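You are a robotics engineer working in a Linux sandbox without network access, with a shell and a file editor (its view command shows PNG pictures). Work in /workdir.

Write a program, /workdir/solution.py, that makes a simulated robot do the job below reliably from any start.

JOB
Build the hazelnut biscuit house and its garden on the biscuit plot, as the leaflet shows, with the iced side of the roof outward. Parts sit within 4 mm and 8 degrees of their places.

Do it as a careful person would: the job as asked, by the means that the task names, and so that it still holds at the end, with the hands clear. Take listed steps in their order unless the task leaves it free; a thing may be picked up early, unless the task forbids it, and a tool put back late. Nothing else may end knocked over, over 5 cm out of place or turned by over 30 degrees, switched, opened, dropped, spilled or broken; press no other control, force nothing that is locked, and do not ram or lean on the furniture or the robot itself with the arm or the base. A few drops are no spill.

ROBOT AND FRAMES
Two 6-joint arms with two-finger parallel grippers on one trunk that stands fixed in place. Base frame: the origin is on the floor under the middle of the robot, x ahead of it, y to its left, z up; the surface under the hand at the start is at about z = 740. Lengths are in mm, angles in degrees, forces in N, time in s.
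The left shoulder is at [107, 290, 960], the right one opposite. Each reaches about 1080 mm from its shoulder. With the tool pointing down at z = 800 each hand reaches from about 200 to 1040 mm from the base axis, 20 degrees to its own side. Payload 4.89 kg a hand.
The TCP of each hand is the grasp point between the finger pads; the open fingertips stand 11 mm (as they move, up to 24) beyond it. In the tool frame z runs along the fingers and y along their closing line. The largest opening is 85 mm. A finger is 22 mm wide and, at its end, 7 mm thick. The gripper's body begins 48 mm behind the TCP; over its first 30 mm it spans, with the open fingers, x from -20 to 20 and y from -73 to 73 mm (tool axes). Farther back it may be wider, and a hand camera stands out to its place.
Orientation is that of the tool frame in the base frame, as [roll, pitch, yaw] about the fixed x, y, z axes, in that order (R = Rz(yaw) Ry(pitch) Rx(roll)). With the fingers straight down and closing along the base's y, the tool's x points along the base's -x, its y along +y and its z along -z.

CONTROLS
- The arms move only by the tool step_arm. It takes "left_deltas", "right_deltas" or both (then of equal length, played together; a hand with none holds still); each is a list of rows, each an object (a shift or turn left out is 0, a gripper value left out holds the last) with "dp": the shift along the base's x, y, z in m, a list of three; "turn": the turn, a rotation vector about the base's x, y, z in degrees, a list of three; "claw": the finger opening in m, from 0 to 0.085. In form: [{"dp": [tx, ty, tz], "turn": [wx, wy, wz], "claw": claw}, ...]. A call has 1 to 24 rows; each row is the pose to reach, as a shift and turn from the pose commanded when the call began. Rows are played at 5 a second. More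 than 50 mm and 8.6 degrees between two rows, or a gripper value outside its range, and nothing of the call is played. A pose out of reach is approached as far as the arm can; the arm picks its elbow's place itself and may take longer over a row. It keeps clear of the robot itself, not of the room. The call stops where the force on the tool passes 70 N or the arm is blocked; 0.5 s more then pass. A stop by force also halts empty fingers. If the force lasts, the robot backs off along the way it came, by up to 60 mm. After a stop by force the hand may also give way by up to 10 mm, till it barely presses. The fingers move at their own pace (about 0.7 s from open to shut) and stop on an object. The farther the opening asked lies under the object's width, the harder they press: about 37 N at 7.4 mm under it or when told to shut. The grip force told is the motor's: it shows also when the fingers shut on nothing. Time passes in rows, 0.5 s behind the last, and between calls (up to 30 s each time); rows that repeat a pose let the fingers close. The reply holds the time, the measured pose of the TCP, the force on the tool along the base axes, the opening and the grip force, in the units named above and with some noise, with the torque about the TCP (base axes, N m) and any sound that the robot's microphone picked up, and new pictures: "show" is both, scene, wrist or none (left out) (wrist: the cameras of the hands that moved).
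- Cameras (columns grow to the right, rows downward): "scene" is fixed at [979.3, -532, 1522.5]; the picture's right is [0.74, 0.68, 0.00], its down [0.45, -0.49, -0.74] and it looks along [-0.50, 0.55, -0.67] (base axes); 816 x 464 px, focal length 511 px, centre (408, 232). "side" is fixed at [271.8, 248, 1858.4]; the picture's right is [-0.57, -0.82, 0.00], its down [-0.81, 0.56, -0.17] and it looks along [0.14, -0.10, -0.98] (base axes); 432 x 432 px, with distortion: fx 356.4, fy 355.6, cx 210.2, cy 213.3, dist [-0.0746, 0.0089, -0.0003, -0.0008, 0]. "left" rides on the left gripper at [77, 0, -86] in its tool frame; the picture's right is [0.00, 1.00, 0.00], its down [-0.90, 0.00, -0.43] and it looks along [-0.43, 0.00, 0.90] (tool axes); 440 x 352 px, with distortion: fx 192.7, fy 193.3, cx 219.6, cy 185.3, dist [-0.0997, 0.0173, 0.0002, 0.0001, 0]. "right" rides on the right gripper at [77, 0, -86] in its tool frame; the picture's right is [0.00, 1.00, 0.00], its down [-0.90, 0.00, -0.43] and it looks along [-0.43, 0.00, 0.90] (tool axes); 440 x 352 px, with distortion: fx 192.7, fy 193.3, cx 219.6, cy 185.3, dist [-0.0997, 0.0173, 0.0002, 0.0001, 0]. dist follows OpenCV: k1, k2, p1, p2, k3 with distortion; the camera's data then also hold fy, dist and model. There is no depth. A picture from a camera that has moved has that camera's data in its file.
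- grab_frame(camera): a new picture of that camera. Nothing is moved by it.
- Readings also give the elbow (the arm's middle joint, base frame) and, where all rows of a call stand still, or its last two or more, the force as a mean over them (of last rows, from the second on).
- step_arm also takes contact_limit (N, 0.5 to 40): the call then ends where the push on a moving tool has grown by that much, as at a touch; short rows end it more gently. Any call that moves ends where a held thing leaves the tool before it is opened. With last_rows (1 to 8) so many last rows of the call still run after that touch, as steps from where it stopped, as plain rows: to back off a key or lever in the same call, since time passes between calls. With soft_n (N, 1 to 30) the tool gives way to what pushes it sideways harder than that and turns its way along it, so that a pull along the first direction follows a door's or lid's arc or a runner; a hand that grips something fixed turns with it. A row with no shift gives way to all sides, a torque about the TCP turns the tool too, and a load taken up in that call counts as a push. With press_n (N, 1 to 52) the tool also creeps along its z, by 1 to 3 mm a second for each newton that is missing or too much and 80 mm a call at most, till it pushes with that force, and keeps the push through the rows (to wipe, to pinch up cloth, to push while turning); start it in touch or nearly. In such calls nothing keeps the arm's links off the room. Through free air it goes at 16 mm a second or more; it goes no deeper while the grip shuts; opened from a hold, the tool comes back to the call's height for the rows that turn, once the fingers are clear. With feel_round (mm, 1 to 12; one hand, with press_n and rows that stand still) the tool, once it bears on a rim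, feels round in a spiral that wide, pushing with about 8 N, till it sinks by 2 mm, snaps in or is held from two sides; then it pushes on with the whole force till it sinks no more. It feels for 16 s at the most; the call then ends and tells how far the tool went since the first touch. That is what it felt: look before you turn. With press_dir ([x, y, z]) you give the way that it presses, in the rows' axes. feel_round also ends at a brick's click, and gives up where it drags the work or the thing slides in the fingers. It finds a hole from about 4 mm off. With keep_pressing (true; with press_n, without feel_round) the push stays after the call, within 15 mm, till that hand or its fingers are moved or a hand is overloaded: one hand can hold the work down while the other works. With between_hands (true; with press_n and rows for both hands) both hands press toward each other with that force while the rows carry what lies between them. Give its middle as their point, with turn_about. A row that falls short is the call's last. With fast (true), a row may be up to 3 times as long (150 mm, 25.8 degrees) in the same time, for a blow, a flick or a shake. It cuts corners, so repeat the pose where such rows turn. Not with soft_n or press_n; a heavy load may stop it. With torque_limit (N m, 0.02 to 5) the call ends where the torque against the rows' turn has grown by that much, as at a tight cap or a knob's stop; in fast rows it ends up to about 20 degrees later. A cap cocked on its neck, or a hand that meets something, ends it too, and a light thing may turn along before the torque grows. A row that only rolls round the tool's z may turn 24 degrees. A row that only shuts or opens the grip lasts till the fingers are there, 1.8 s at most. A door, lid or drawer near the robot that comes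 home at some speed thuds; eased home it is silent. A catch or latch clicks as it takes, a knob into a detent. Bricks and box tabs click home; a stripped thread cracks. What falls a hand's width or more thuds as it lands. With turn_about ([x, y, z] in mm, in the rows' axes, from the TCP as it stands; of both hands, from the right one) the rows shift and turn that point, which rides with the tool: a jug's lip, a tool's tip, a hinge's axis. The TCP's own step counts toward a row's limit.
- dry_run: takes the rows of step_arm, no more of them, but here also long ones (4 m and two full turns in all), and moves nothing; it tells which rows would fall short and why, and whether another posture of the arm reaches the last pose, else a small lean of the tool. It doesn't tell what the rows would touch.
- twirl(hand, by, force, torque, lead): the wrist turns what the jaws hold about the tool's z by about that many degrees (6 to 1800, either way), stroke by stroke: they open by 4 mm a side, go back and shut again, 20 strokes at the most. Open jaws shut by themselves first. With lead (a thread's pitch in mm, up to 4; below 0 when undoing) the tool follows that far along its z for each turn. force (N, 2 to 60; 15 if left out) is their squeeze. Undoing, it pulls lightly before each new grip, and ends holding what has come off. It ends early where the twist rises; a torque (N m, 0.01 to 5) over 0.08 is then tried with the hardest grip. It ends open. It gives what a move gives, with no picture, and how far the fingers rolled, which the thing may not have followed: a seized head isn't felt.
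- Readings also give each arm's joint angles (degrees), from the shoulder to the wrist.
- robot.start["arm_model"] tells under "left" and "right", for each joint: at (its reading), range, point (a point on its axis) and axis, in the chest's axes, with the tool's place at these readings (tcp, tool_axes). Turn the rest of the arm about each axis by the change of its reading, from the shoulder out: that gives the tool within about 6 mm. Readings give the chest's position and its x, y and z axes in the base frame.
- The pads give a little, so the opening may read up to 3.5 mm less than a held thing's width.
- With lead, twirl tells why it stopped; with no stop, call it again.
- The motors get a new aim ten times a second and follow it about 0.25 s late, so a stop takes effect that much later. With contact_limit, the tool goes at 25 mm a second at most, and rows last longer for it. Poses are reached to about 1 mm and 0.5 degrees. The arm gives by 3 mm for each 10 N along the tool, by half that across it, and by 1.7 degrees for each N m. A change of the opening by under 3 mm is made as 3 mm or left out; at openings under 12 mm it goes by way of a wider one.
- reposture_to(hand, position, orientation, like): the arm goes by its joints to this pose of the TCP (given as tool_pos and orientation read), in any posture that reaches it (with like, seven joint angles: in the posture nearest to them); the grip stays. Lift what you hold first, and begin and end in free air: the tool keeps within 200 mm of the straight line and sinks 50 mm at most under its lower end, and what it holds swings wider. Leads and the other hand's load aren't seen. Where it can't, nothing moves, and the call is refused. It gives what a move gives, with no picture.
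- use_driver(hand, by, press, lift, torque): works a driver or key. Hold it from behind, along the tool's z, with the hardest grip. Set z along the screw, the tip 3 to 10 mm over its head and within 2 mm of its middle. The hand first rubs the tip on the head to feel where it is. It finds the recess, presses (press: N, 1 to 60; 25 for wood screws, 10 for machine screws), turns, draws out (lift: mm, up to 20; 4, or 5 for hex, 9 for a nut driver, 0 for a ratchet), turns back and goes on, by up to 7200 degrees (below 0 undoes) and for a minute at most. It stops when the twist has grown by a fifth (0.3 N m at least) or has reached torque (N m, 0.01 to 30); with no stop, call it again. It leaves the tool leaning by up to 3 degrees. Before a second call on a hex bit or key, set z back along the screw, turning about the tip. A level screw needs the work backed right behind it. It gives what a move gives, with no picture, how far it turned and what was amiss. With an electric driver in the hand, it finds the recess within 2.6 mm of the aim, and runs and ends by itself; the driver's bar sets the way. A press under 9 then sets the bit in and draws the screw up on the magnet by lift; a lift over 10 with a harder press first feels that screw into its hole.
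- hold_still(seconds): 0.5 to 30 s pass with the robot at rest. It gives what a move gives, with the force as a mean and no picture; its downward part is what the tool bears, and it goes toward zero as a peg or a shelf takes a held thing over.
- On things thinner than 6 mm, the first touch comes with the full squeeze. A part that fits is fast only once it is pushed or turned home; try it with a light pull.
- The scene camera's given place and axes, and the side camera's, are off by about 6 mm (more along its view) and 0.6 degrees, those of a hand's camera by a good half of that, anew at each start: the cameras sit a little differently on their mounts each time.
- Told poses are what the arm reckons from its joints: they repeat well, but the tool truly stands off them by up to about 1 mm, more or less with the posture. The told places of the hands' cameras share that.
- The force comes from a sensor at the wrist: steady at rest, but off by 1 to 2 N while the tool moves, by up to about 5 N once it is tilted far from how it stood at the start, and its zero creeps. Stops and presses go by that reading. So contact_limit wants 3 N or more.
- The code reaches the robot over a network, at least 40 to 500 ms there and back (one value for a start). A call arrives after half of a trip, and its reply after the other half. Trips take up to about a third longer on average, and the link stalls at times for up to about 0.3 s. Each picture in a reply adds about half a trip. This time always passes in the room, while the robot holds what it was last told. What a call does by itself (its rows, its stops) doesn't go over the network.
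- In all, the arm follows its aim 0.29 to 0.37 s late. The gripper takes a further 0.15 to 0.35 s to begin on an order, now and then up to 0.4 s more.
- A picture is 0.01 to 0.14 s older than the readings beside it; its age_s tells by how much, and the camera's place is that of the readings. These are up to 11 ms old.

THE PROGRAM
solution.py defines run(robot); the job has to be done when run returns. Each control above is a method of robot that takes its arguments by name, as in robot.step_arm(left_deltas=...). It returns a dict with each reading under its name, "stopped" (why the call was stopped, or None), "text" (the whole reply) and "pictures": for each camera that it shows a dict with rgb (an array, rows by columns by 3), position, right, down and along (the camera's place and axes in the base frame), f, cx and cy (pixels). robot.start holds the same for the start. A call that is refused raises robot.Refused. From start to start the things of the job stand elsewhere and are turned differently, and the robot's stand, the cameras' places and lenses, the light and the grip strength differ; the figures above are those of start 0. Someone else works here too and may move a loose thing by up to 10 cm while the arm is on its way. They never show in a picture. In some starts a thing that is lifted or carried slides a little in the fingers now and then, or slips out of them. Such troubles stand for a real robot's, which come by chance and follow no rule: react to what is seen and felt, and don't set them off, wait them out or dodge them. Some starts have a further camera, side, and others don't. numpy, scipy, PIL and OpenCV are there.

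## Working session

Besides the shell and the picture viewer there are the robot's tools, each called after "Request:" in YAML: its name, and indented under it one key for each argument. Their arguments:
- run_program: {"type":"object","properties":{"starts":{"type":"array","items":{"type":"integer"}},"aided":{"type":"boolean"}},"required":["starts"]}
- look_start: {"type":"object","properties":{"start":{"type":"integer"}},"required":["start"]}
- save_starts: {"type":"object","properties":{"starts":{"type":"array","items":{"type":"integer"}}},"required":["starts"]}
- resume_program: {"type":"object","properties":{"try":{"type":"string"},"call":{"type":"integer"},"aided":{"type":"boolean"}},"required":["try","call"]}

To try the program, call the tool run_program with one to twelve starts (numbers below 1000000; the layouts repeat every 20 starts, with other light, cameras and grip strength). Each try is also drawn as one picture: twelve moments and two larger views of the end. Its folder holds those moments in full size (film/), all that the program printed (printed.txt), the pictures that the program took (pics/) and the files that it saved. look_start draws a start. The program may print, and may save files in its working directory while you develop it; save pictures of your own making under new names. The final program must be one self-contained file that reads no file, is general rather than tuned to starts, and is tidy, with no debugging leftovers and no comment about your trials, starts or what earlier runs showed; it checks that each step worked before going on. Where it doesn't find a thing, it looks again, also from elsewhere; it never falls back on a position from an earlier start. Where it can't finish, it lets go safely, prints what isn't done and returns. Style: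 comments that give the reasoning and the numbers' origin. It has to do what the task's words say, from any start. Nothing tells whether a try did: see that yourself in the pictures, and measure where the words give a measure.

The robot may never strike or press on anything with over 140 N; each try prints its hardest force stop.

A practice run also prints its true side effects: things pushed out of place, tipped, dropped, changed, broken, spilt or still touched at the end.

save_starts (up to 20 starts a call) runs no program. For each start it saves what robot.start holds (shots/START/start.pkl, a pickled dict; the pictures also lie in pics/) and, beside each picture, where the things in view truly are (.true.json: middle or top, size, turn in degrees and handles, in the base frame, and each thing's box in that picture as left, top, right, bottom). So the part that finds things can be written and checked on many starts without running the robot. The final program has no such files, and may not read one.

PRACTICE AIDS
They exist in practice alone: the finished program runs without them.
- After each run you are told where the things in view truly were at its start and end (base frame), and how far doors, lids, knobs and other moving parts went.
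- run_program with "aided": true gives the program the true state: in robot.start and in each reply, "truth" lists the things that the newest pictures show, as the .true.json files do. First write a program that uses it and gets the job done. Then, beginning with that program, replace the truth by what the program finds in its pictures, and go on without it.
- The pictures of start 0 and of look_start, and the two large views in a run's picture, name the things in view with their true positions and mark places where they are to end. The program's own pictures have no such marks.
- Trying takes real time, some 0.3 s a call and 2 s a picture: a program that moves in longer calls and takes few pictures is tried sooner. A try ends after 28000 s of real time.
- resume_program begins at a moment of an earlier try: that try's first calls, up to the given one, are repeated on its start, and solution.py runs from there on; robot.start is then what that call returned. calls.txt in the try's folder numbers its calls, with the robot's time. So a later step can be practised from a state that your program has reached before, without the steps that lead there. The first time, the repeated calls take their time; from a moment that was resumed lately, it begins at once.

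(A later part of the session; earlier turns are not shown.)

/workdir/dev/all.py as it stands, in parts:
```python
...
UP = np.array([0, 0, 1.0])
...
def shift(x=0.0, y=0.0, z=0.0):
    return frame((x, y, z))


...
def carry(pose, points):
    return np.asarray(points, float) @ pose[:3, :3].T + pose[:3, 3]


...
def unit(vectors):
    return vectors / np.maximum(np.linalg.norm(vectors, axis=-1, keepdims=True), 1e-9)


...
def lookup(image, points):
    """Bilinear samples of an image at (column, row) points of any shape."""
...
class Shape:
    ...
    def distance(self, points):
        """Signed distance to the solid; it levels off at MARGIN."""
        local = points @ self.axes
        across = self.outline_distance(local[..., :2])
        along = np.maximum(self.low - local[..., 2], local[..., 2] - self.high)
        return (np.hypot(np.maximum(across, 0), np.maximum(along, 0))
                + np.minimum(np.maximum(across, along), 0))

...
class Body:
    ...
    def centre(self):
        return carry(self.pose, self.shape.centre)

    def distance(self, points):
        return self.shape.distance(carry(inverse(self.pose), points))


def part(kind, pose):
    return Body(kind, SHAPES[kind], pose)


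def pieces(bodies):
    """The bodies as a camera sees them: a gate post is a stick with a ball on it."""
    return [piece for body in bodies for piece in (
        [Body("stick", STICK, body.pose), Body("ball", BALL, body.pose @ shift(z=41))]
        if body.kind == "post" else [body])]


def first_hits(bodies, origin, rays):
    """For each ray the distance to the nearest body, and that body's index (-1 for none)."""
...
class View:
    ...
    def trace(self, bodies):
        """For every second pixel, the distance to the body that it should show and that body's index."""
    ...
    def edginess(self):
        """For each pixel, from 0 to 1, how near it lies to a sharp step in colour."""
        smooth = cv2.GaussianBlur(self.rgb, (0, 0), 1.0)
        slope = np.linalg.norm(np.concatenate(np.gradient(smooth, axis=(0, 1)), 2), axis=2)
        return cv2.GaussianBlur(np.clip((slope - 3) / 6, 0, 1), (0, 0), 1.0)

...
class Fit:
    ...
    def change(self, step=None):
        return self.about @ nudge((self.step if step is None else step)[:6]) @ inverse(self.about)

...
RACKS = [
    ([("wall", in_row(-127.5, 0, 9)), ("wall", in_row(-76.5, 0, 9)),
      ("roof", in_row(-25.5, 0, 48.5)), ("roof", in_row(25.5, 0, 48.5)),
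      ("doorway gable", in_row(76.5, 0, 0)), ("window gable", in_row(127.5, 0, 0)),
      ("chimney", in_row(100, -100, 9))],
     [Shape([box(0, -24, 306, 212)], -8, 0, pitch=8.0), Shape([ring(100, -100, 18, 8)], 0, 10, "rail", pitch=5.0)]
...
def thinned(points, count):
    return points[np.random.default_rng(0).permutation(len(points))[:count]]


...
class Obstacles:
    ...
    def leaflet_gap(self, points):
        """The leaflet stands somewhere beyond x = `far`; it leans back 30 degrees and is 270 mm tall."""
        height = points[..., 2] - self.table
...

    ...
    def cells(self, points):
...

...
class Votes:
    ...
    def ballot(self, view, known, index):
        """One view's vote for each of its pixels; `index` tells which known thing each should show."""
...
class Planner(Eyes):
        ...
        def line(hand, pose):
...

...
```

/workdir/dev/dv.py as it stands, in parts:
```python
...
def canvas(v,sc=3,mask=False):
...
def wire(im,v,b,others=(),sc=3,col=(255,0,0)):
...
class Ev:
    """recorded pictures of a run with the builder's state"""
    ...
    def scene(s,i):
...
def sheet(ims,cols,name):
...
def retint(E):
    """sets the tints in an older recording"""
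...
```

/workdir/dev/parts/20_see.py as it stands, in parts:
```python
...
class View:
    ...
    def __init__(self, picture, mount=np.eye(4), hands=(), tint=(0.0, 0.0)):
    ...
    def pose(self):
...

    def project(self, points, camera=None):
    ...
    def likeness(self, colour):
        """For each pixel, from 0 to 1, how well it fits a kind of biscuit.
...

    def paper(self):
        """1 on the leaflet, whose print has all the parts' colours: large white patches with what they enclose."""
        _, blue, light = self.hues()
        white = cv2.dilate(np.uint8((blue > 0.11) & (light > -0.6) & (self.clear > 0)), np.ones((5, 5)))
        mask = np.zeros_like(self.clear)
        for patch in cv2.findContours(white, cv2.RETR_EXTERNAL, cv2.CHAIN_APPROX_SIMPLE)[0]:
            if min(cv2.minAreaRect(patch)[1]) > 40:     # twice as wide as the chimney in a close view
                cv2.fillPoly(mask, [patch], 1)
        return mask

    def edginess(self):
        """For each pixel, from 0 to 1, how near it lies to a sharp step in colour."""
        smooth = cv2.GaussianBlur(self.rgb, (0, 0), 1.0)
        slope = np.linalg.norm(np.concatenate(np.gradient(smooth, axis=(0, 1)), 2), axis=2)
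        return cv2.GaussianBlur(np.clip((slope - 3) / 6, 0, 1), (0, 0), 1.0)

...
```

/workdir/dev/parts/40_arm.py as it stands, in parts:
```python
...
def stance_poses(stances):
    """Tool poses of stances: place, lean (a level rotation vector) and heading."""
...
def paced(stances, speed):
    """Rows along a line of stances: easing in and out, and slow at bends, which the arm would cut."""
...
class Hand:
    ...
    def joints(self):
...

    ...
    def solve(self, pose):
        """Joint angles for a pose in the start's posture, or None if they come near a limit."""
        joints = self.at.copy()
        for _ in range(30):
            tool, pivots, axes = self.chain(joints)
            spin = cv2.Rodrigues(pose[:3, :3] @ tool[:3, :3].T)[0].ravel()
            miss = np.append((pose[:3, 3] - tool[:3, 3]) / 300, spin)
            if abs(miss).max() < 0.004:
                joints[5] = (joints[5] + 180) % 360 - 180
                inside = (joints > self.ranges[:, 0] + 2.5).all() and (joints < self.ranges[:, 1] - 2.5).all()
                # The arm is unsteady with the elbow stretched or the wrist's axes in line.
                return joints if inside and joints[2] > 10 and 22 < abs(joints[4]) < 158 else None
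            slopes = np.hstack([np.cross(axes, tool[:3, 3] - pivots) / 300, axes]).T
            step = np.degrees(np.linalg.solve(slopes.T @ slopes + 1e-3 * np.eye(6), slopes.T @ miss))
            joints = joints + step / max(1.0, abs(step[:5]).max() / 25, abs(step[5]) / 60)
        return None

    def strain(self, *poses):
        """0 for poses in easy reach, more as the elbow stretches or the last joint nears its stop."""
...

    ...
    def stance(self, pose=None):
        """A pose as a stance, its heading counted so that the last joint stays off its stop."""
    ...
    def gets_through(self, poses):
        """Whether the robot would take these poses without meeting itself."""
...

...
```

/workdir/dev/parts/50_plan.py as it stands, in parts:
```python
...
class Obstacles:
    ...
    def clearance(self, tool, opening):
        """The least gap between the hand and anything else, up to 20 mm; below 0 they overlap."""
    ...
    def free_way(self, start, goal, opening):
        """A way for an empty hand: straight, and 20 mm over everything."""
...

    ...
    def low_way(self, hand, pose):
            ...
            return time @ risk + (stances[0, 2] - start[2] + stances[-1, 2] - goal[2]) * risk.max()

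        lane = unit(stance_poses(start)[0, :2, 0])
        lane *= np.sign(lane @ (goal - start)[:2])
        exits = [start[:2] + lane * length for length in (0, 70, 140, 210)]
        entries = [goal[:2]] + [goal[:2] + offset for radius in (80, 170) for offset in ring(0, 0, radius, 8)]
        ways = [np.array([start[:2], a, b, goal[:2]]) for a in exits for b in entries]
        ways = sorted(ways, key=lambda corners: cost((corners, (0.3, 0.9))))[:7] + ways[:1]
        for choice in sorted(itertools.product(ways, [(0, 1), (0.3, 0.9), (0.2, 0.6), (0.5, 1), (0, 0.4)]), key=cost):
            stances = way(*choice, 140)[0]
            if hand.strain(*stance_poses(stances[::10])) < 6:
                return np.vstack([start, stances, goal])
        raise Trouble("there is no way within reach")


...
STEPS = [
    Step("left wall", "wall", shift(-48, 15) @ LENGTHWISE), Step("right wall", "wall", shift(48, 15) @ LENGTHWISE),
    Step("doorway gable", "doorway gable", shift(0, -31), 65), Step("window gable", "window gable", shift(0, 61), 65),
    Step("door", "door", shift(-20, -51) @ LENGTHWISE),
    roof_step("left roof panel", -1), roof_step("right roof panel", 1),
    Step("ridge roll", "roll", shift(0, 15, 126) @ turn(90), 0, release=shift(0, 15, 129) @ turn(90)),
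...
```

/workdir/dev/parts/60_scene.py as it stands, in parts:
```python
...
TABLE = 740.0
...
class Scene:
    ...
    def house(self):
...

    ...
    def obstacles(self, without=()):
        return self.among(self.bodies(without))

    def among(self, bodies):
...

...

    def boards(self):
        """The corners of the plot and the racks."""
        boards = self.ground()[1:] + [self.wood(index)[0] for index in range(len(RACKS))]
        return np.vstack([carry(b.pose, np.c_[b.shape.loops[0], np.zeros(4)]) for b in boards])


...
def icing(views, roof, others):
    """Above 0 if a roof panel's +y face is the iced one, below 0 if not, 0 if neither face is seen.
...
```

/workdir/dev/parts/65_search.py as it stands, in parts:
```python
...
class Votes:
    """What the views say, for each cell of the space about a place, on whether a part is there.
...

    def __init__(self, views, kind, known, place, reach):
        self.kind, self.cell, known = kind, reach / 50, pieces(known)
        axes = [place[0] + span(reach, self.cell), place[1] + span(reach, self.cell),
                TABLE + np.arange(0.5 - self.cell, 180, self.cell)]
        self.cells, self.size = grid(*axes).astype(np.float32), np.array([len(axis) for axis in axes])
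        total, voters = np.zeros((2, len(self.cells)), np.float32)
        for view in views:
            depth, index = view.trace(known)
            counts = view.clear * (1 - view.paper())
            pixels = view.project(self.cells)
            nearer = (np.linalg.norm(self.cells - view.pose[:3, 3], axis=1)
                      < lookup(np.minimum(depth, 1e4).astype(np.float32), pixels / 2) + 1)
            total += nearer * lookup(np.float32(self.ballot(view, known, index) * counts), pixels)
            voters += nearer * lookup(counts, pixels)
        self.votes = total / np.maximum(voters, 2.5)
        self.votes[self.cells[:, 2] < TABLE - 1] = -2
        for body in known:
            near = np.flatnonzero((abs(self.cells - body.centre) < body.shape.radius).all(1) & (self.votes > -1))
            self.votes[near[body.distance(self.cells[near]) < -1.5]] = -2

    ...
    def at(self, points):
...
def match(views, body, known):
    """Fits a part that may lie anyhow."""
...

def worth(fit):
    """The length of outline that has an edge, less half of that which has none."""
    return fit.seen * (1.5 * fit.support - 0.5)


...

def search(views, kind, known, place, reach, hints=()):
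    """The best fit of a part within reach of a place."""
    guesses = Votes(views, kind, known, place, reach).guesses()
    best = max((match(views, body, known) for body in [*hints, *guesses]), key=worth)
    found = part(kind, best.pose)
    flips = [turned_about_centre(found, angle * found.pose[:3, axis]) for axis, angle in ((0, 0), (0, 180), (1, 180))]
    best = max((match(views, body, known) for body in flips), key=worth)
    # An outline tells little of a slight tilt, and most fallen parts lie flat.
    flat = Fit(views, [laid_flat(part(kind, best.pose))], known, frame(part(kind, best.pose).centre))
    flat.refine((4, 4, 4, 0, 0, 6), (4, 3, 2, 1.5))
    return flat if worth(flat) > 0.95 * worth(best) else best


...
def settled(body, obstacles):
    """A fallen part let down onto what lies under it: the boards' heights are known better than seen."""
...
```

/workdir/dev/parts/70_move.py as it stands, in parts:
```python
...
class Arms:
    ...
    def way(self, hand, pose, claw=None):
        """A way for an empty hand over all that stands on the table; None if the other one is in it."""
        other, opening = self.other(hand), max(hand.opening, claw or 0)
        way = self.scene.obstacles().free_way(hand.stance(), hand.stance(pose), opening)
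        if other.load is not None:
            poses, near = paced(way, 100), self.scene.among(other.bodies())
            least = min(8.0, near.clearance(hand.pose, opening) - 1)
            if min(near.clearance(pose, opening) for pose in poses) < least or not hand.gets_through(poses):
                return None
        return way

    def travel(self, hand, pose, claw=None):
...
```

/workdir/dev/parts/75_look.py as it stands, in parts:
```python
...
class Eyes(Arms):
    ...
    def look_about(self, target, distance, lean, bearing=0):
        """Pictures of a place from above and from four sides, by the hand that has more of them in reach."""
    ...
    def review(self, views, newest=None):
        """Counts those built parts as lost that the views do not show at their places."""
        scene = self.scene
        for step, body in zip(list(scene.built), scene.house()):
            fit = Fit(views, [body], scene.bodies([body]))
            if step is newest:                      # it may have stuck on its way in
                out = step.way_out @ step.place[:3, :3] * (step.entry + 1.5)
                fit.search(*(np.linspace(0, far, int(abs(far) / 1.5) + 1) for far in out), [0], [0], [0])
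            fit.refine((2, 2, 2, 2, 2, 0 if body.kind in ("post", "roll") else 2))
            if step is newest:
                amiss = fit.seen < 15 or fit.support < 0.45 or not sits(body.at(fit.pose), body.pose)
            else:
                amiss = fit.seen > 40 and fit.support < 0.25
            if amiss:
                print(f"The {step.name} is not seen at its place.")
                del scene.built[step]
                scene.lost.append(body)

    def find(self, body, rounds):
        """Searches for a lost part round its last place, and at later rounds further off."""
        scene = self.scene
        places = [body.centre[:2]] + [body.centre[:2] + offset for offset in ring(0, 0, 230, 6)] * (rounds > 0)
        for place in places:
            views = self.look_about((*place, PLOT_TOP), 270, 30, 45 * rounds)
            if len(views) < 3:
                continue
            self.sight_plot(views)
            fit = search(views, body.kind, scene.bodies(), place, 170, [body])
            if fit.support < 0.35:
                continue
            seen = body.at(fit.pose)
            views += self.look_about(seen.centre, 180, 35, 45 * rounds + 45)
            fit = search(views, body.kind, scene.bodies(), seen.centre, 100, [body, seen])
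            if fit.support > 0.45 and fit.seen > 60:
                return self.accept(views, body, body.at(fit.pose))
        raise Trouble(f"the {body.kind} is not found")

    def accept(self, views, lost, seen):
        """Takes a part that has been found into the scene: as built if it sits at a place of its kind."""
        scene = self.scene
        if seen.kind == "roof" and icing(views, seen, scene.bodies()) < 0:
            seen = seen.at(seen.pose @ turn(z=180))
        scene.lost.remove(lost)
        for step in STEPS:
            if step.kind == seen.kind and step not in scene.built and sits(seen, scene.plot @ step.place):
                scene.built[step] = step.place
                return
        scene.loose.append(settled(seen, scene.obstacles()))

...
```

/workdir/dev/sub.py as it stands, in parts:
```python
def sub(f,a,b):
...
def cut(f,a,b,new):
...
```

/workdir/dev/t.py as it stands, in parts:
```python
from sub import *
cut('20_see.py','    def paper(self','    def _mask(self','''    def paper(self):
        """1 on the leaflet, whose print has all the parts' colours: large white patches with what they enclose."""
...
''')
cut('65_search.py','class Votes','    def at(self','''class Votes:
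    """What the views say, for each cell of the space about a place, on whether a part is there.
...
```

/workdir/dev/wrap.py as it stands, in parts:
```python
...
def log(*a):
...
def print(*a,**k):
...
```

View /workdir/v/a.png

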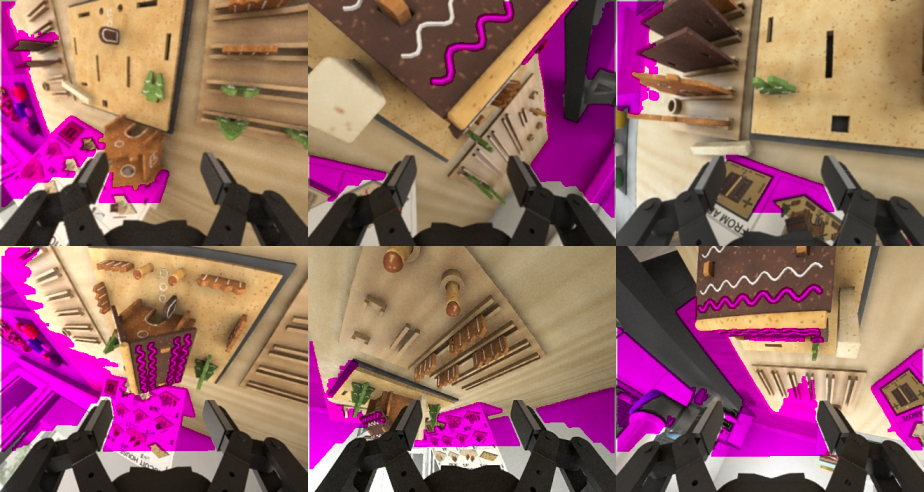

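```bash
cd /workdir/dev; cat sub.py; cat > e1.py <<'E'
from sub import *
P='parts/'
# --- search
sub(P+'65_search.py','''            counts = view.clear * (1 - view.paper())
''','')
sub(P+'65_search.py','''index) * counts), pixels)
            voters += nearer * lookup(counts, pixels)''','''index) * view.clear), pixels)
            voters += nearer * lookup(view.clear, pixels)''')
sub(P+'65_search.py','''def worth(fit):
    """The length of outline that has an edge, less half of that which has none."""
    return fit.seen * (1.5 * fit.support - 0.5)
''','''def credence(fit):
    """A fit's support, cut down unless the inside has the part's colour and the part rests on something."""
    bodies, fill = [body.at(fit.change() @ body.pose) for body in fit.first], []
    for body, view in itertools.product(bodies, fit.views):
        points = carry(body.pose, thinned(body.shape.core, 100))
        sight, pixels = points - view.pose[:3, 3], view.project(points)
        seen = first_hits(fit.others, view.pose[:3, 3], unit(sight))[0] > np.linalg.norm(sight, axis=1)
        fill.extend(lookup(view.likeness(body.shape.colour), pixels)[seen & (lookup(view.clear, pixels) > 0.9)])
    points = np.vstack([carry(body.pose, body.shape.core) for body in bodies])
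    gaps = np.min([points[:, 2] - TABLE] + [other.distance(points) for other in fit.others], 0)
    if not fill or gaps.min() > 12 or np.mean(gaps < -1) > 0.3:
        return 0.0
    return fit.support * min(1.0, np.mean(fill) / 0.4)


def worth(fit):
    """The length of outline that has an edge, less half of that which has none."""
    return max(fit.seen, 60) * (1.5 * credence(fit) - 0.5)
''')
sub(P+'65_search.py','''    guesses = Votes(views, kind, known, place, reach).guesses()
    best = max((match(views, body, known) for body in [*hints, *guesses]), key=worth)
''','''    if kind == "chimney":                           # found by its edges, which the leaflet's print would mimic
        for view in views:
            view.clear *= 1 - view.paper()
    guesses = Votes(views, kind, known, place, reach).guesses()
    guesses += [hint for hint in hints if np.linalg.norm(hint.centre[:2] - place[:2]) < reach]
    best = max((match(views, body, known) for body in guesses), key=worth)
''')
sub(P+'20_see.py','''"""1 on the leaflet, whose print has all the parts' colours: large white patches with what they enclose."""''','''"""1 on large white patches, such as the leaflet, and on what they enclose."""''')
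sub(P+'60_scene.py','''        return self.among(self.bodies(without))
''','''        return self.among(self.bodies(without) + self.lost)     # a lost part may still stand where it was
''')
sub(P+'60_scene.py','''    def boards(self):''','''    def haunts(self, kind):
        """Where a part that slips easily ends: in or on a place of its kind, or back in its rack."""
        poses = [self.plot @ shift(*step.way_out * out) @ step.place
                 for step in STEPS if step.kind == kind and step not in self.built for out in {0, step.entry}]
        poses += [rack @ pose for rack, (parts, _) in zip(self.racks, RACKS) for name, pose in parts if name == kind]
        return [part(kind, pose) for pose in poses]

    def boards(self):''')
sub(P+'75_look.py','''            fit = search(views, body.kind, scene.bodies(), place, 170, [body])
            if fit.support < 0.35:
                continue
            seen = body.at(fit.pose)
            views += self.look_about(seen.centre, 180, 35, 45 * rounds + 45)
            fit = search(views, body.kind, scene.bodies(), seen.centre, 100, [body, seen])
            if fit.support > 0.45 and fit.seen > 60:
''','''            hints = [body] + scene.haunts(body.kind)
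            fit = search(views, body.kind, scene.bodies(), place, 170, hints)
            if credence(fit) < 0.3:
                continue
            seen = body.at(fit.pose)
            scene.lost.append(seen)                 # so that the hand keeps clear of it while it looks closer
            try:
                views += self.look_about(seen.centre, 180, 35, 45 * rounds + 45)
            finally:
                scene.lost.remove(seen)
            fit = search(views, body.kind, scene.bodies(), seen.centre, 100, hints + [seen])
            if credence(fit) > 0.42 and fit.seen > 60:
''')
sub(P+'75_look.py','''settled(seen, scene.obstacles()))''','''settled(seen, scene.among(scene.bodies())))''')
sub(P+'75_look.py','''                amiss = fit.seen > 40 and fit.support < 0.25
            if amiss:''','''                amiss = fit.seen > 40 and fit.support < 0.25
            if amiss or (body.kind == "roof" and icing(views, body, scene.bodies([body])) < -0.05):''')
# --- arms
sub(P+'40_arm.py','''                # The arm is unsteady with the elbow stretched or the wrist's axes in line.
                return joints if inside and joints[2] > 10 and 22 < abs(joints[4]) < 158 else None
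''','''                # The arm is unsteady with the elbow stretched or the wrist's axes in line, and it
                # meets itself with the elbow folded or the shoulder far back.
                steady = 10 < joints[2] < 152 and 22 < abs(joints[4]) < 158 and joints[1] > -50
                return joints if inside and steady else None
''')
sub(P+'70_move.py','''        """A way for an empty hand over all that stands on the table; None if the other one is in it."""
        other, opening = self.other(hand), max(hand.opening, claw or 0)
        way = self.scene.obstacles().free_way(hand.stance(), hand.stance(pose), opening)
        if other.load is not None:
            poses, near = paced(way, 100), self.scene.among(other.bodies())
            least = min(8.0, near.clearance(hand.pose, opening) - 1)
            if min(near.clearance(pose, opening) for pose in poses) < least or not hand.gets_through(poses):
                return None
        return way
''','''        """A way for an empty hand over all that stands on the table and round the other hand, or None."""
        other, opening, obstacles = self.other(hand), max(hand.opening, claw or 0), self.scene.obstacles()
        start, goal = hand.stance(), hand.stance(pose)
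        if other.load is None:                      # it is parked
            return obstacles.free_way(start, goal, opening)
        near = self.scene.among(other.bodies())
        least = min(8.0, near.clearance(hand.pose, opening) - 1)
        closer = min(start, goal, key=lambda stance: np.linalg.norm(stance[:3] - other.pose[:3, 3]))
        back = -stance_poses(closer)[0, :3, 2]
        for detour in (0 * UP, 100 * back, 120 * UP, (0, 150 * hand.sign, 50), 200 * back, (-120, 150 * hand.sign, 100)):
            via = closer + np.append(detour, (0, 0, 0))
            way = np.vstack([obstacles.free_way(start, via, opening), obstacles.free_way(via, goal, opening)])
            poses = paced(way, 100)
            if (hand.solve(stance_poses(via)[0]) is not None
                    and min(near.clearance(pose, opening) for pose in poses) >= least and hand.gets_through(poses)):
                return way
        return None
''')
sub(P+'50_plan.py','''        for choice in sorted(itertools.product(ways, [(0, 1), (0.3, 0.9), (0.2, 0.6), (0.5, 1), (0, 0.4)]), key=cost):
            stances = way(*choice, 140)[0]
            if hand.strain(*stance_poses(stances[::10])) < 6:
''','''        choices = sorted(itertools.product(ways, [(0, 1), (0.3, 0.9), (0.2, 0.6), (0.5, 1), (0, 0.4)]), key=cost)
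        for most, choice in itertools.product((6, 100), choices):
            stances = way(*choice, 140)[0]
            if hand.strain(*stance_poses(stances[::10])) < most:
''')
E
python3 e1.py; cat > fs.py <<'E'
# fs.py every : redo recorded finds offline; compare with truth / old result
from dv import *
import re
TRUE={'wall':'biscuit wall','roof':'roof panel','foot':'fir tree foot','crown':'fir tree crown','post':'gate post','fence':'biscuit fence'}
def finds(r):
    return [(int(m.group(2)),m.group(1)) for l in open(f'/workdir/runs/{r}/log.txt') for m in [re.search(r'NOTE found (.*?) \[.*pictures to (\d+)',l)] if m]
def findviews(E,i):
    j=i
    while 'find' in E.ev[j-1]['by'] and E.ev[j-1]['step']==E.ev[i]['step'] and i-j<9: j-=1
    return j,[E.view(k) for k in range(j,i+1)]
def redo(E,i):
    j,vs=findviews(E,i); sc=E.scene(j); lost=sc.lost[-1]; known=sc.bodies(); hints=[lost]+sc.haunts(lost.kind)
    f=search(vs[:5],lost.kind,known,lost.centre[:2],170,hints); c1=credence(f); seen=lost.at(f.pose)
    g=search(vs,lost.kind,known,seen.centre,100,hints+[seen]); b=lost.at(g.pose)
    old=E.scene(min(i+1,len(E.ev)-1)); old=min(old.loose+old.lost+old.house(),key=lambda x:np.linalg.norm(x.centre-b.centre)+1e3*(x.shape is not b.shape))
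    return vs,b,known,'%s c1 %.2f c %.2f/%.2f/%.0f d1 %.0f dold %.0f z%.0f'%(lost.kind,c1,credence(g),g.support,g.seen,np.linalg.norm(seen.centre-b.centre),np.linalg.norm(old.centre-b.centre),b.centre[2])
if __name__=='__main__':
  for r in sys.argv[1:]:
    E=retint(Ev(r)); last=None; n=0
    for i,kind in finds(r):
        n=n+1 if last==(kind,E.ev[i]['step']) else 0; last=(kind,E.ev[i]['step'])
        if n<1 or kind=='chimney' and n<4: print(r[9:],i,redo(E,i)[3],flush=True)
E
(python3 fs.py 022_start11 022_start12 022_start13 022_start2 > fs1.out 2>&1 &); timeout 570 python3 fs.py 022_start4 022_start5 022_start6 022_start9 > fs2.out 2>&1; cat fs1.out fs2.out | wc -l
```

```text
def sub(f,a,b):
    f='/workdir/dev/parts/'+f
    s=open(f).read(); assert a in s,(f,a); open(f,'w').write(s.replace(a,b,1))
def cut(f,a,b,new):
    f='/workdir/dev/parts/'+f
    s=open(f).read(); i=s.index(a); j=s.index(b,i) if b else len(s); open(f,'w').write(s[:i]+new+s[j:])
144Traceback (most recent call last):
  File "/workdir/dev/e1.py", line 4, in <module>
    sub(P+'65_search.py','''            counts = view.clear * (1 - view.paper())
    ~~~^^^^^^^^^^^^^^^^^^^^^^^^^^^^^^^^^^^^^^^^^^^^^^^^^^^^^^^^^^^^^^^^^^^^^^^^^
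    ''','')
    ^^^^^^^
  File "/workdir/dev/sub.py", line 3, in sub
    s=open(f).read(); assert a in s,(f,a); open(f,'w').write(s.replace(a,b,1))
      ~~~~^^^
FileNotFoundError: [Errno 2] No such file or directory: '/workdir/dev/parts/parts/65_search.py'
```

```bash
cd /workdir/dev; tail -2 fs1.out | cut -c1-150; sed -i "s#^P='parts/'#P=''#" e1.py; python3 e1.py && { (python3 fs.py 022_start11 022_start12 022_start13 022_start2 > fs1.out 2>&1 &); timeout 560 python3 fs.py 022_start4 022_start5 022_start6 022_start9 > fs2.out 2>&1; cat fs1.out fs2.out | wc -l; }
```

```text
                                                                                          ^^^^^^^^^
AttributeError: 'Scene' object has no attribute 'haunts'
205
```

```bash
cd /workdir/dev; sleep 60; pgrep -f fs.py; cat fs1.out fs2.out | wc -l; cat > fsum.py <<'E'
import sys,re,collections,numpy as np
D=collections.defaultdict(list)
for l in open('fs1.out').readlines()+open('fs2.out').readlines():
    m=re.match(r'(\d+) (\d+) (.*) c1 (\S+) c (\S+)/(\S+)/(\S+) d1 (\S+) dold (\S+) z(\S+)',l)
    if not m: print(l[:100]); continue
    c1,c,s,n,d1,do,z=map(float,m.groups()[3:])
    if c1<.4 or c<.5 or d1>4 or do>3 or n<80: print(l.strip(),end=' | ')
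    else: D[m.group(3)].append((c,c/s))
print()
for k,v in D.items(): print(k,len(v),np.min(v,0).round(2),np.median(v,0).round(2),end='; ')
E
python3 fsum.py
```

```text
210
022_start11

78 left wall:

141 right wall: DROP@bring F33(z759 y0.9 e1) Rr74.0/0.,

310 doorway gable:

359 window gable: DROP@bring F57(z807 y0.0 e1)

488 door:

534 left roof panel: DROP@bring F79(z758 y1.0 e0) Rl83.2/0.5,

765 right roof panel: DROP@ins F105(z761 y1.0 e1) Rr83.2/-0.5,

950 ridge roll: The ridge roll AMISS F127(z886 y1.0)

1070 chimney:

1133 left fir foot: DROP@bring F144(z779 y0.0 e0)

1218 right fir foot: DROP@bring NF F174(z749 y1.0 e0) Rl42.0/0., NOGRIP Rl42.0/0., arm was stopped o
1698 left fir crown: DROP@bring F210(z757 y0.9 e0) R0 NOHOLD F220(z757 y0.9 e0) R0 NOHOLD F230(z757 
2282 right fir crown: DROP@ins F313(z799 y0.0 e1)

2369 left side fence: DROP@bring F325(z747 y1.0 e1) Rl60.0/0., NOGRIP Rl60.0/0., MET F341(z749 y0.9 
2718 right side fence:

2767 left front fence:

2808 right front fence:

2850 left gate post: DROP@bring F377(z777 y0.0 e1)

3003 right gate post: DROP@bring F394(z801 y0.2 e90) R0 NOHOLD F404(z746 y0.3 e1) Rl12.0/0.5, The ho
022_start12

70 left wall: DROP@ins F28(z788 y0.0 e2)

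153 right wall: DROP@ins F41(z787 y0.0 e2)

242 doorway gable: DROP@bring F53(z809 y0.6 e1) R0 NOHOLD F63(z809 y0.6 e1) R0 NOHOLD F73(z809 y0.6 
938 window gable: DROP@bring F155(z760 y1.0 e2) Rr14.4/0., UNSEEN NF F197(z759 y0.9 e1) Rr14.4/0., U
2527 right wall: NOHOLD+++++++++ GIVEN UP right wall

2549 door: DROP@bring F410(z774 y0.1) Rl7.0/0.,

2692 chimney:

2729 left fir foot:

2792 right fir foot: DROP@bring F443(z788 y0.1 e2) right fir NOTIN F473(z788 y0.1 e1)

3078 left fir crown: DROP@ins F492(z806 y0.0 e1) R0 NOHOLD F500(z806 y0.0 e1) R0 NOHOLD F508(z806 y0
3716 right fir crown: DROP@ins F577(z804 y0.0 e2) R0 NOHOLD F587(z804 y0.0 e1) R0 NOHOLD F597(z804 y
4354 left side fence: DROP@bring arm was stopped on its way F687(z758 y1.0 e0) R0 MET R0 arm fell sh
022_start13

69 left wall: DROP@bring F27(z789 y0.3 e1) Rr7.0/0.,

231 right wall: NOROOM+++++++++ GIVEN UP right wall

384 door: DROP@bring F66(z744 y1.0) R0 RELOC F78(z744 y1.0) R0 RELOC F90(z744 y1.0) R0 RELOC F102(z7
1181 chimney: DROP@bring F184(z752 y1.0) R0 NOHOLD F191(z753 y1.0) R0 NOHOLD F198(z753 y1.0) R0 NOHO
1849 left fir foot:

1885 right fir foot: DROP@ins F272(z778 y0.0 e2)

1963 left fir crown: DROP@bring F284(z751 y0.8 e1) R0 NOGRIP R0 RELOC arm was stopped on its way arm
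2223 right fir crown: DROP@bring F317(z763 y1.0 e1) Rr52.0/-0.5,

2393 left side fence: DROP@bring F336(z749 y1.0 e100) Rl60.0/0., SLIP F348(z748 y1.0 e99) Rl60.0/-0.
3251 right side fence: NOHOLD+++++++++ GIVEN UP right side fence left front , right front , left gat
022_start2

75 left wall: DROP@ins F29(z788 y0.0 e2)

167 right wall:

221 doorway gable:

262 window gable: DROP@bring F51(z788 y0.8 e1) Rr14.4/0., UNSEEN one arm is in others way F65(z763 y
1393 door: DROP@bring F187(z763 y1.0) Rr28.0/0.,

1541 chimney:

1594 left fir foot: DROP@bring F211(z788 y0.0 e1) left fir NOTIN F241(z788 y0.0 e1)

1949 right fir foot: DROP@bring F268(z753 y1.0 e1) R0 RELOC F280(z764 y1.0 e1) Rl42.0/0.,

2218 left fir crown: DROP@bring F300(z799 y0.0 e1) R0 NOHOLD F310(z799 y0.0 e2) R0 NOHOLD F320(z799 
2813 right fir crown: DROP@ins F403(z799 y0.0 e1)

2891 left side fence: DROP@bring NF F433(z769 y0.3 e133) R0 NOHOLD NF F492(z769 y0.2 e135) R0 NOHOLD
4958 right side fence: DROP@bring F780(z780 y0.0 e1) R0 NOHOLD F790(z780 y0.0 e1) R0 NOHOLD F800(z78
5640 left front fence: DROP@bring F881(z780 y0.0 e53)

5766 right front fence: DROP@bring arm was stopped on its way F906(z768 y0.1 e2)

5908 left gate post: DROP@ins F924(z778 y0.0 e1)

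6010 right gate post: The house and its garden are built

11 174 foot c1 0.00 c 0.00/0.35/25 d1 8 dold 218 z933 | 11 394 post c1 0.91 c 0.88/0.88/256 d1 1 dold 69 z745 | 13 184 chimney c1 0.95 c 0.87/0.87/327 d1 0 dold 177 z750 | 13 191 chimney c1 0.78 c 0.90/0.90/356 d1 6 dold 177 z752 | 13 198 chimney c1 0.73 c 0.91/0.91/357 d1 6 dold 177 z752 | 13 205 chimney c1 0.82 c 0.91/0.91/355 d1 8 dold 178 z752 | 2 433 fence c1 0.38 c 0.38/0.38/129 d1 49 dold 79 z766 | 022_start4

79 left wall: DROP@ins F28(z787 y0.0 e1)

164 right wall:

217 doorway gable:

262 window gable:

306 door:

350 left roof panel:

398 right roof panel: DROP@bring F65(z796 y0.0 e1)

519 ridge roll: DROP@bring F82(z902 y0.0) R0 NOHOLD F92(z900 y1.0) R0 NOHOLD F102(z900 y1.0) R0 NOHO
1206 chimney: DROP@ins F161(z825 y0.0) R0 NOHOLD F171(z824 y0.0) R0 NOHOLD F181(z825 y0.0) R0 NOHOLD
1594 left fir foot:

1647 right fir foot: DROP@bring F218(z788 y0.0 e1)

1791 left fir crown:

1837 right fir crown: DROP@bring F240(z763 y1.0 e1) Rr52.0/0.5, MET F253(z764 y1.0 e1) Rr52.0/0., SL
2412 right fir foot: R0 NOGRIP R0 NOGRIP R0 RELOC F312(z755 y0.9 e1) R0 RELOC F324(z747 y1.0 e0) R0 
3058 left side fence: DROP@bring F384(z779 y0.0 e1)

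3198 right side fence:

3237 left front fence:

3272 right front fence:

3308 left gate post: DROP@ins F417(z804 y0.1 e52) R0 NOHOLD F427(z766 y0.9 e1) R0 NOHOLD F437(z766 y
4037 right gate post: plot was not where it should be arm fell short++++++++++++ GIVEN UP right gate
022_start5

71 left wall: DROP@bring F27(z763 y1.0 e1) Rr65.0/0.5, SLIP F39(z762 y1.0 e2) Rr65.0/0.5, NOGRIP Rr6
380 right wall:

418 doorway gable: DROP@ins NF++ GIVEN UP doorway gable

834 window gable: DROP@ins NF++ GIVEN UP window gable

1186 door: DROP@bring F199(z763 y0.9) R0 RELOC F211(z743 y1.0) Rl28.0/0., The left wall AMISS The ri
1843 right wall: NOHOLD+++++++++ GIVEN UP right wall

1843 chimney: DROP@bring F302(z753 y1.0) R0 NOHOLD F308(z754 y1.0) R0 NOHOLD F314(z754 y1.0) R0 NOHO
2890 left fir foot: DROP@ins F395(z764 y1.0 e2) Rl52.0/-0.5, UNSEEN Rl52.0/-0.5, UNSEEN Rl52.0/0.5, 
022_start6

81 left wall: DROP@bring F27(z781 y0.0 e1)

235 right wall: DROP@ins F46(z788 y0.0 e0)

319 doorway gable: DROP@bring F58(z763 y1.0 e1) Rr50.0/0.,

527 window gable:

576 door: DROP@bring F84(z787 y0.0)

708 left roof panel:

751 right roof panel: DROP@bring F106(z764 y1.0 e1) Rr17.6/-0.5, MET Rr17.6/0.5, GONE F120(z764 y1.0
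1193 chimney:

1239 left fir foot: DROP@bring F163(z776 y0.0 e1)

1373 right fir foot:

1425 left fir crown: SLIP F186(z788 y0.0 e2)

1546 right fir crown: DROP@ins F204(z799 y0.0 e1)

1628 left side fence: DROP@lift F216(z768 y0.0 e1)

1785 right side fence:

1826 left front fence: DROP@bring F241(z743 y1.0 e84) Rl60.0/0.,

2009 right front fence: DROP@bring F260(z767 y1.0 e1) R0 NOHOLD F270(z767 y1.0 e1) R0 NOHOLD F280(z7
2567 left gate post: DROP@bring F362(z779 y0.8 e279) R0 NOHOLD F372(z773 y0.0 e474) Rr12.0/-0.5, NOG
3169 right gate post: DROP@bring arm fell short+ F417(z777 y0.0 e2) right gate NOTIN F430(z777 y0.0 
022_start9

66 left wall: DROP@ins F28(z788 y0.0 e1)

133 right wall:

181 doorway gable:

218 window gable: DROP@ins F51(z819 y0.0 e1)

282 door: DROP@bring F63(z743 y1.0) R0 RELOC F75(z749 y0.9) R0 RELOC F87(z748 y0.9) R0 RELOC F99(z74
1052 left roof panel:

1084 right roof panel: DROP@bring F171(z764 y1.0 e1) Rr17.6/0.5, MET Rr17.6/-0.5, MET Rr17.6/-0.5, M
1365 ridge roll: NOGRIP

1463 chimney:

1504 left fir foot: DROP@bring F218(z788 y0.0 e1) R0 NOHOLD F228(z788 y0.0 e1) R0 NOHOLD F238(z788 y
2044 right fir foot:

2078 left side fence:

2111 right side fence:

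2145 left front fence:

2179 right front fence:

2213 left gate post:

2250 right gate post: DROP@bring F350(z795 y0.1 e91) R0 NOHOLD F360(z764 y0.1 e128) R0 NOHOLD F370(z
4 82 roll c1 0.40 c 0.00/0.46/216 d1 8 dold 173 z760 | 4 161 chimney c1 0.86 c 0.87/0.87/418 d1 0 dold 10 z814 | 4 171 chimney c1 0.90 c 0.90/0.90/421 d1 1 dold 10 z814 | 4 181 chimney c1 0.87 c 0.86/0.86/414 d1 0 dold 10 z814 | 4 191 chimney c1 0.86 c 0.91/0.91/421 d1 0 dold 9 z814 | 4 417 post c1 0.75 c 0.65/0.65/257 d1 4 dold 50 z769 | 5 302 chimney c1 0.28 c 0.30/0.50/125 d1 0 dold 38 z748 | 5 308 chimney c1 0.27 c 0.27/0.45/54 d1 1 dold 301 z749 | 5 314 chimney c1 0.78 c 0.61/0.61/309 d1 1 dold 224 z758 | 5 320 chimney c1 0.36 c 0.46/0.46/91 d1 2 dold 3 z756 | 6 362 post c1 0.79 c 0.81/0.81/188 d1 0 dold 279 z755 | 9 350 post c1 0.93 c 0.91/0.91/233 d1 1 dold 256 z776 | 
wall 10 [0.68 1.  ] [0.85 1.  ]; window gable 4 [0.66 1.  ] [0.71 1.  ]; roof 5 [0.75 1.  ] [0.85 1.  ]; roll 1 [0.73 1.  ] [0.73 1.  ]; foot 11 [0.66 1.  ] [0.73 1.  ]; crown 11 [0.62 1.  ] [0.74 1.  ]; fence 10 [0.71 1.  ] [0.79 1.  ]; post 3 [0.84 1.  ] [0.85 1.  ]; doorway gable 2 [0.7 1. ] [0.71 1.  ]; door 6 [0.67 1.  ] [0.88 1.  ]; 
```

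```bash
cd /workdir/dev; mv nt.py notes.py; rm -rf __pycache__; sed -i 's/credence(fit) > 0.42/credence(fit) > 0.5/' parts/75_look.py; python3 - <<'E'
from fs import *
ims=[]
for r,i in (('022_start4',82),('022_start5',302),('022_start2',433),('022_start11',174)):
    E=retint(Ev(r)); j=i
    while 'find' in E.ev[j-1]['by']: j-=1
    lost=E.scene(j).lost[-1]; print(r,j,i,lost.centre.round(),[ (np.round(t['centre'])) for t in E.ev[j]['truth'] if t['name']==TRUE.get(lost.kind)])
    for k in (j,j+2):
        v=E.view(k); im=canvas(v,2); wire(im,v,lost,[],2); ims.append(cv2.resize(im[:520,60:820],None,fx=.55,fy=.55,interpolation=cv2.INTER_AREA))
sheet(ims,2,'a')
E
```

```text
022_start4 73 82 [ 537. -106.  905.] []
022_start5 296 302 [ 785. -110.  862.] []
022_start2 406 433 [ 668. -207.  807.] [array([ 686., -223.,  771.]), array([624., 185., 768.]), array([573., 285., 768.])]
022_start11 147 174 [601. -64. 948.] [array([676.,  78., 779.]), array([594., 159., 749.])]
```

View /workdir/v/a.png

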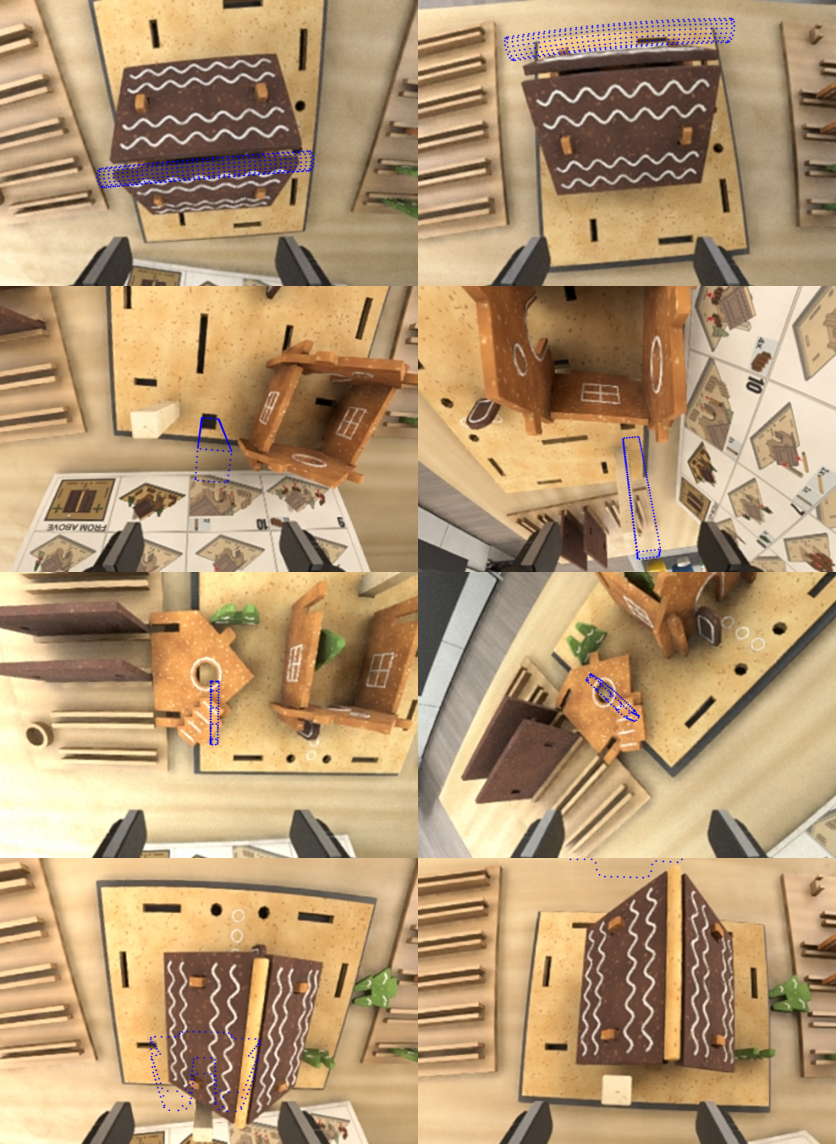

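```bash
cd /workdir/dev; python3 - <<'E'
from fs import *
E=retint(Ev('022_start5')); j,vs=findviews(E,302); sc=E.scene(j); lost=sc.lost[-1]; known=sc.bodies()
print([(k,E.view(k).tool[:3,3].round().tolist()) for k in range(j,303)])
vs=vs[:4]
for v in vs: v.clear*=1-v.paper()
V=Votes(vs,'chimney',known,lost.centre[:2],170); G=V.guesses()
for g in G:
    f=match(vs,g,known); print(g.centre.round(),g.pose[2,:3].round(1),'%.2f %.2f %.0f'%(f.support,credence(f),f.seen))
ims=[]
for v in vs:
    d,idx=v.trace(known); b=V.ballot(v,pieces(known),idx)*v.clear; im=canvas(v,1); im[...,0]=np.uint8(b*255); im[v.clear<.5]//=2; ims.append(im[:270])
sheet(ims,2,'a')
E
```

```text
[(296, [827.0, -110.0, 942.0]), (297, [828.0, -202.0, 918.0]), (298, [777.0, -55.0, 937.0]), (299, [730.0, -110.0, 938.0]), (300, [852.0, -235.0, 860.0]), (301, [872.0, -139.0, 864.0]), (302, [872.0, -225.0, 864.0])]
[ 991. -185.  835.] [-0.2  1.  -0. ] 0.64 0.00 36
[ 978. -186.  838.] [ 0.2 -1.   0. ] 0.64 0.00 34
[ 980. -182.  841.] [-0.1 -1.  -0.2] 0.66 0.00 37
[ 901. -166.  752.] [ 0.2 -1.  -0. ] 0.50 0.27 103
[ 898. -168.  754.] [ 0. -1.  0.] 0.54 0.34 94
[ 900. -341.  865.] [ 0.6 -0.8 -0.1] 0.43 0.00 48
```

View /workdir/v/a.png

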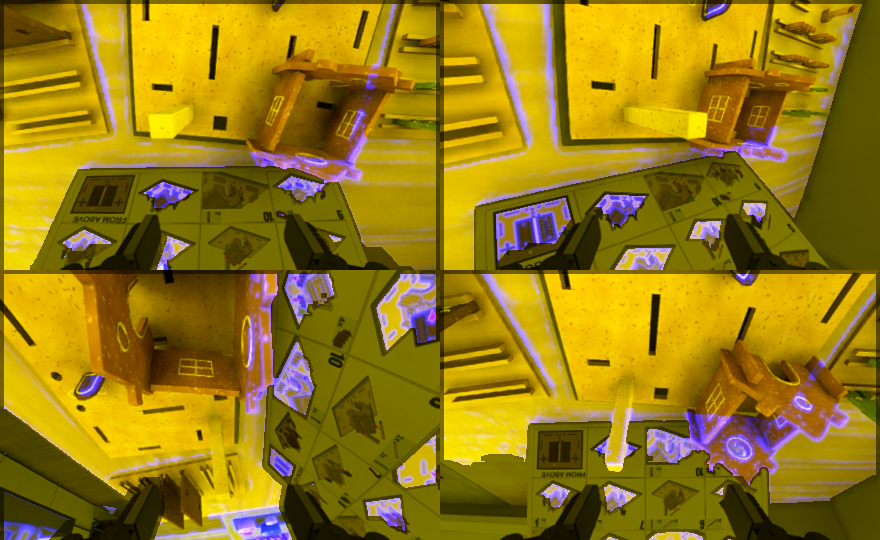

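```bash
cd /workdir/dev; python3 - <<'E'
from fs import *
E=retint(Ev('022_start5')); j,vs=findviews(E,302); sc=E.scene(j); known=pieces(sc.bodies())
v=vs[0]; d,idx=v.trace(known); print([(k,known[k].kind,known[k].shape.colour,int((idx==k).sum())) for k in np.unique(idx) if (idx==k).sum()>500])
colours = np.array([body.shape.colour for body in known] + [None], object)[idx]
print(np.isin(colours, ["biscuit", None]).mean(), (colours=='biscuit').mean(), (colours==None).mean(), v.edginess()[105:135,150:190].max())
E
```

```text
[(np.int64(-1), 'door', 'dark', 24978), (np.int64(15), 'rack', None, 2246), (np.int64(29), 'rack', None, 1406), (np.int64(44), 'plot', 'biscuit', 7806), (np.int64(45), 'board', None, 741)]
0.9601497933884298 0.20160123966942148 0.7585485537190083 0.99998516
```

```bash
cd /workdir/dev; python3 - <<'E'
from fs import *
E=retint(Ev('022_start5')); j,vs=findviews(E,302); sc=E.scene(j); known=pieces(sc.bodies())
v=vs[0]; d,idx=v.trace(known); rims=np.hypot(*np.gradient(idx))>0
V=Votes.__new__(Votes); V.kind='chimney'; b=V.ballot(v,known,idx)
print(b[105:135,150:190].max(), b.dtype)
sheet([cv2.cvtColor(np.uint8(np.clip(x,0,1)*255),cv2.COLOR_GRAY2BGR)[:220] for x in (v.edginess(),b)],2,'a')
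E
```

```text
0.9997813 float32
```

View /workdir/v/a.png

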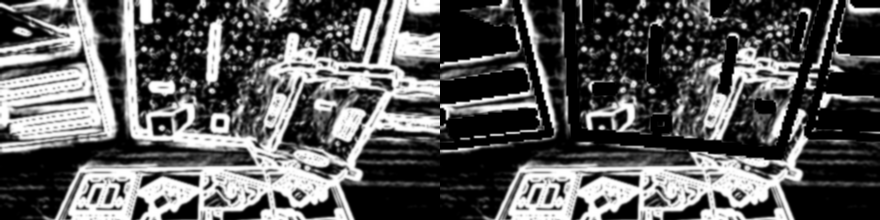

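```bash
cd /workdir/dev; cat > e2.py <<'E'
from sub import *
sub('65_search.py','''    if kind == "chimney":                           # found by its edges, which the leaflet's print would mimic
        for view in views:
            view.clear *= 1 - view.paper()
    guesses = Votes(views, kind, known, place, reach).guesses()
''','''    known, guesses = obstacles.bodies, Votes(views, kind, obstacles, place, reach).guesses()
''')
sub('65_search.py','def search(views, kind, known, place','def search(views, kind, obstacles, place')
sub('65_search.py','''    def __init__(self, views, kind, known, place, reach):
        self.kind, self.cell, known = kind, reach / 50, pieces(known)''','''    def __init__(self, views, kind, obstacles, place, reach):
        self.kind, self.cell, known = kind, reach / 50, pieces(obstacles.bodies)''')
sub('65_search.py','''        self.votes[self.cells[:, 2] < TABLE - 1] = -2
''','''        self.votes[self.cells[:, 2] < TABLE - 1] = -2
        # The leaflet's print mimics the parts, and where it may stand a part can only lie flat.
        self.votes[(obstacles.leaflet_gap(self.cells) < 0) & (self.cells[:, 2] > TABLE + 20)] = -2
''')
cut('20_see.py','    def paper(self):','    def edginess','')
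sub('75_look.py','search(views, body.kind, scene.bodies(), place','search(views, body.kind, scene.among(scene.bodies()), place')
sub('75_look.py','search(views, body.kind, scene.bodies(), seen','search(views, body.kind, scene.among(scene.bodies()), seen')
E
python3 e2.py; sed -i 's/lost.kind,known,/lost.kind,sc.among(known),/g' fs.py; python3 - <<'E'
from fs import *
for r,I in (('022_start5',(302,308,314,320,340,355)),('022_start13',(184,198)),('022_start4',(161,))):
    E=retint(Ev(r))
    for i in I:
        vs,b,known,s=redo(E,i); print(r[9:],i,s,b.centre.round(),b.pose[2,:3].round(1))
E=retint(Ev('022_start5')); j,vs=findviews(E,302); sc=E.scene(j); lost=sc.lost[-1]; known=sc.bodies(); vs=vs[:4]
V=Votes(vs,'chimney',sc.among(known),lost.centre[:2],170); G=V.guesses()
for g in G:
    f=match(vs,g,known); print(g.centre.round(),g.pose[2,:3].round(1),'%.2f %.2f %.0f'%(f.support,credence(f),f.seen))
print(sc.among(known).far)
E
```

```text
5 302 chimney c1 0.45 c 0.42/0.44/378 d1 5 dold 144 z744 [917. -47. 744.] [-0. -1.  0.]
5 308 chimney c1 0.59 c 0.61/0.61/801 d1 1 dold 89 z753 [ 866. -268.  753.] [ 0.  1. -0.]
5 314 chimney c1 0.63 c 0.62/0.62/848 d1 1 dold 2 z754 [ 865. -181.  754.] [-0.  1. -0.]
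5 320 chimney c1 0.60 c 0.61/0.61/848 d1 1 dold 2 z754 [ 865. -181.  754.] [-0.1  1.  -0. ]
5 340 chimney c1 0.64 c 0.64/0.64/802 d1 0 dold 108 z753 [ 866. -181.  753.] [0. 1. 0.]
5 355 chimney c1 0.47 c 0.49/0.49/224 d1 122 dold 232 z749 [ 993. -255.  749.] [ 0.1 -1.  -0. ]
13 184 chimney c1 0.39 c 0.35/0.35/503 d1 67 dold 91 z755 [ 854. -209.  755.] [ 1.  -0.1 -0.1]
13 198 chimney c1 0.64 c 0.61/0.61/855 d1 0 dold 3 z753 [ 804. -132.  753.] [-0.  1. -0.]
4 161 chimney c1 0.86 c 0.87/0.87/431 d1 0 dold 10 z814 [ 512. -194.  814.] [-0.  0.  1.]
[ 962. -307.  749.] [-0. -1.  0.] 0.47 0.45 115
[909.  14. 749.] [-0.  1. -0.] 0.38 0.30 200
[ 892. -170.  748.] [-0. -1. -0.] 0.45 0.45 206
[ 904. -186.  748.] [-1.  0.  0.] 0.36 0.36 233
[948. -28. 749.] [-0.1 -1.  -0. ] 0.45 0.45 213
[870. -77. 750.] [ 0.1 -1.   0. ] 0.50 0.43 254
860.5420832615923
```

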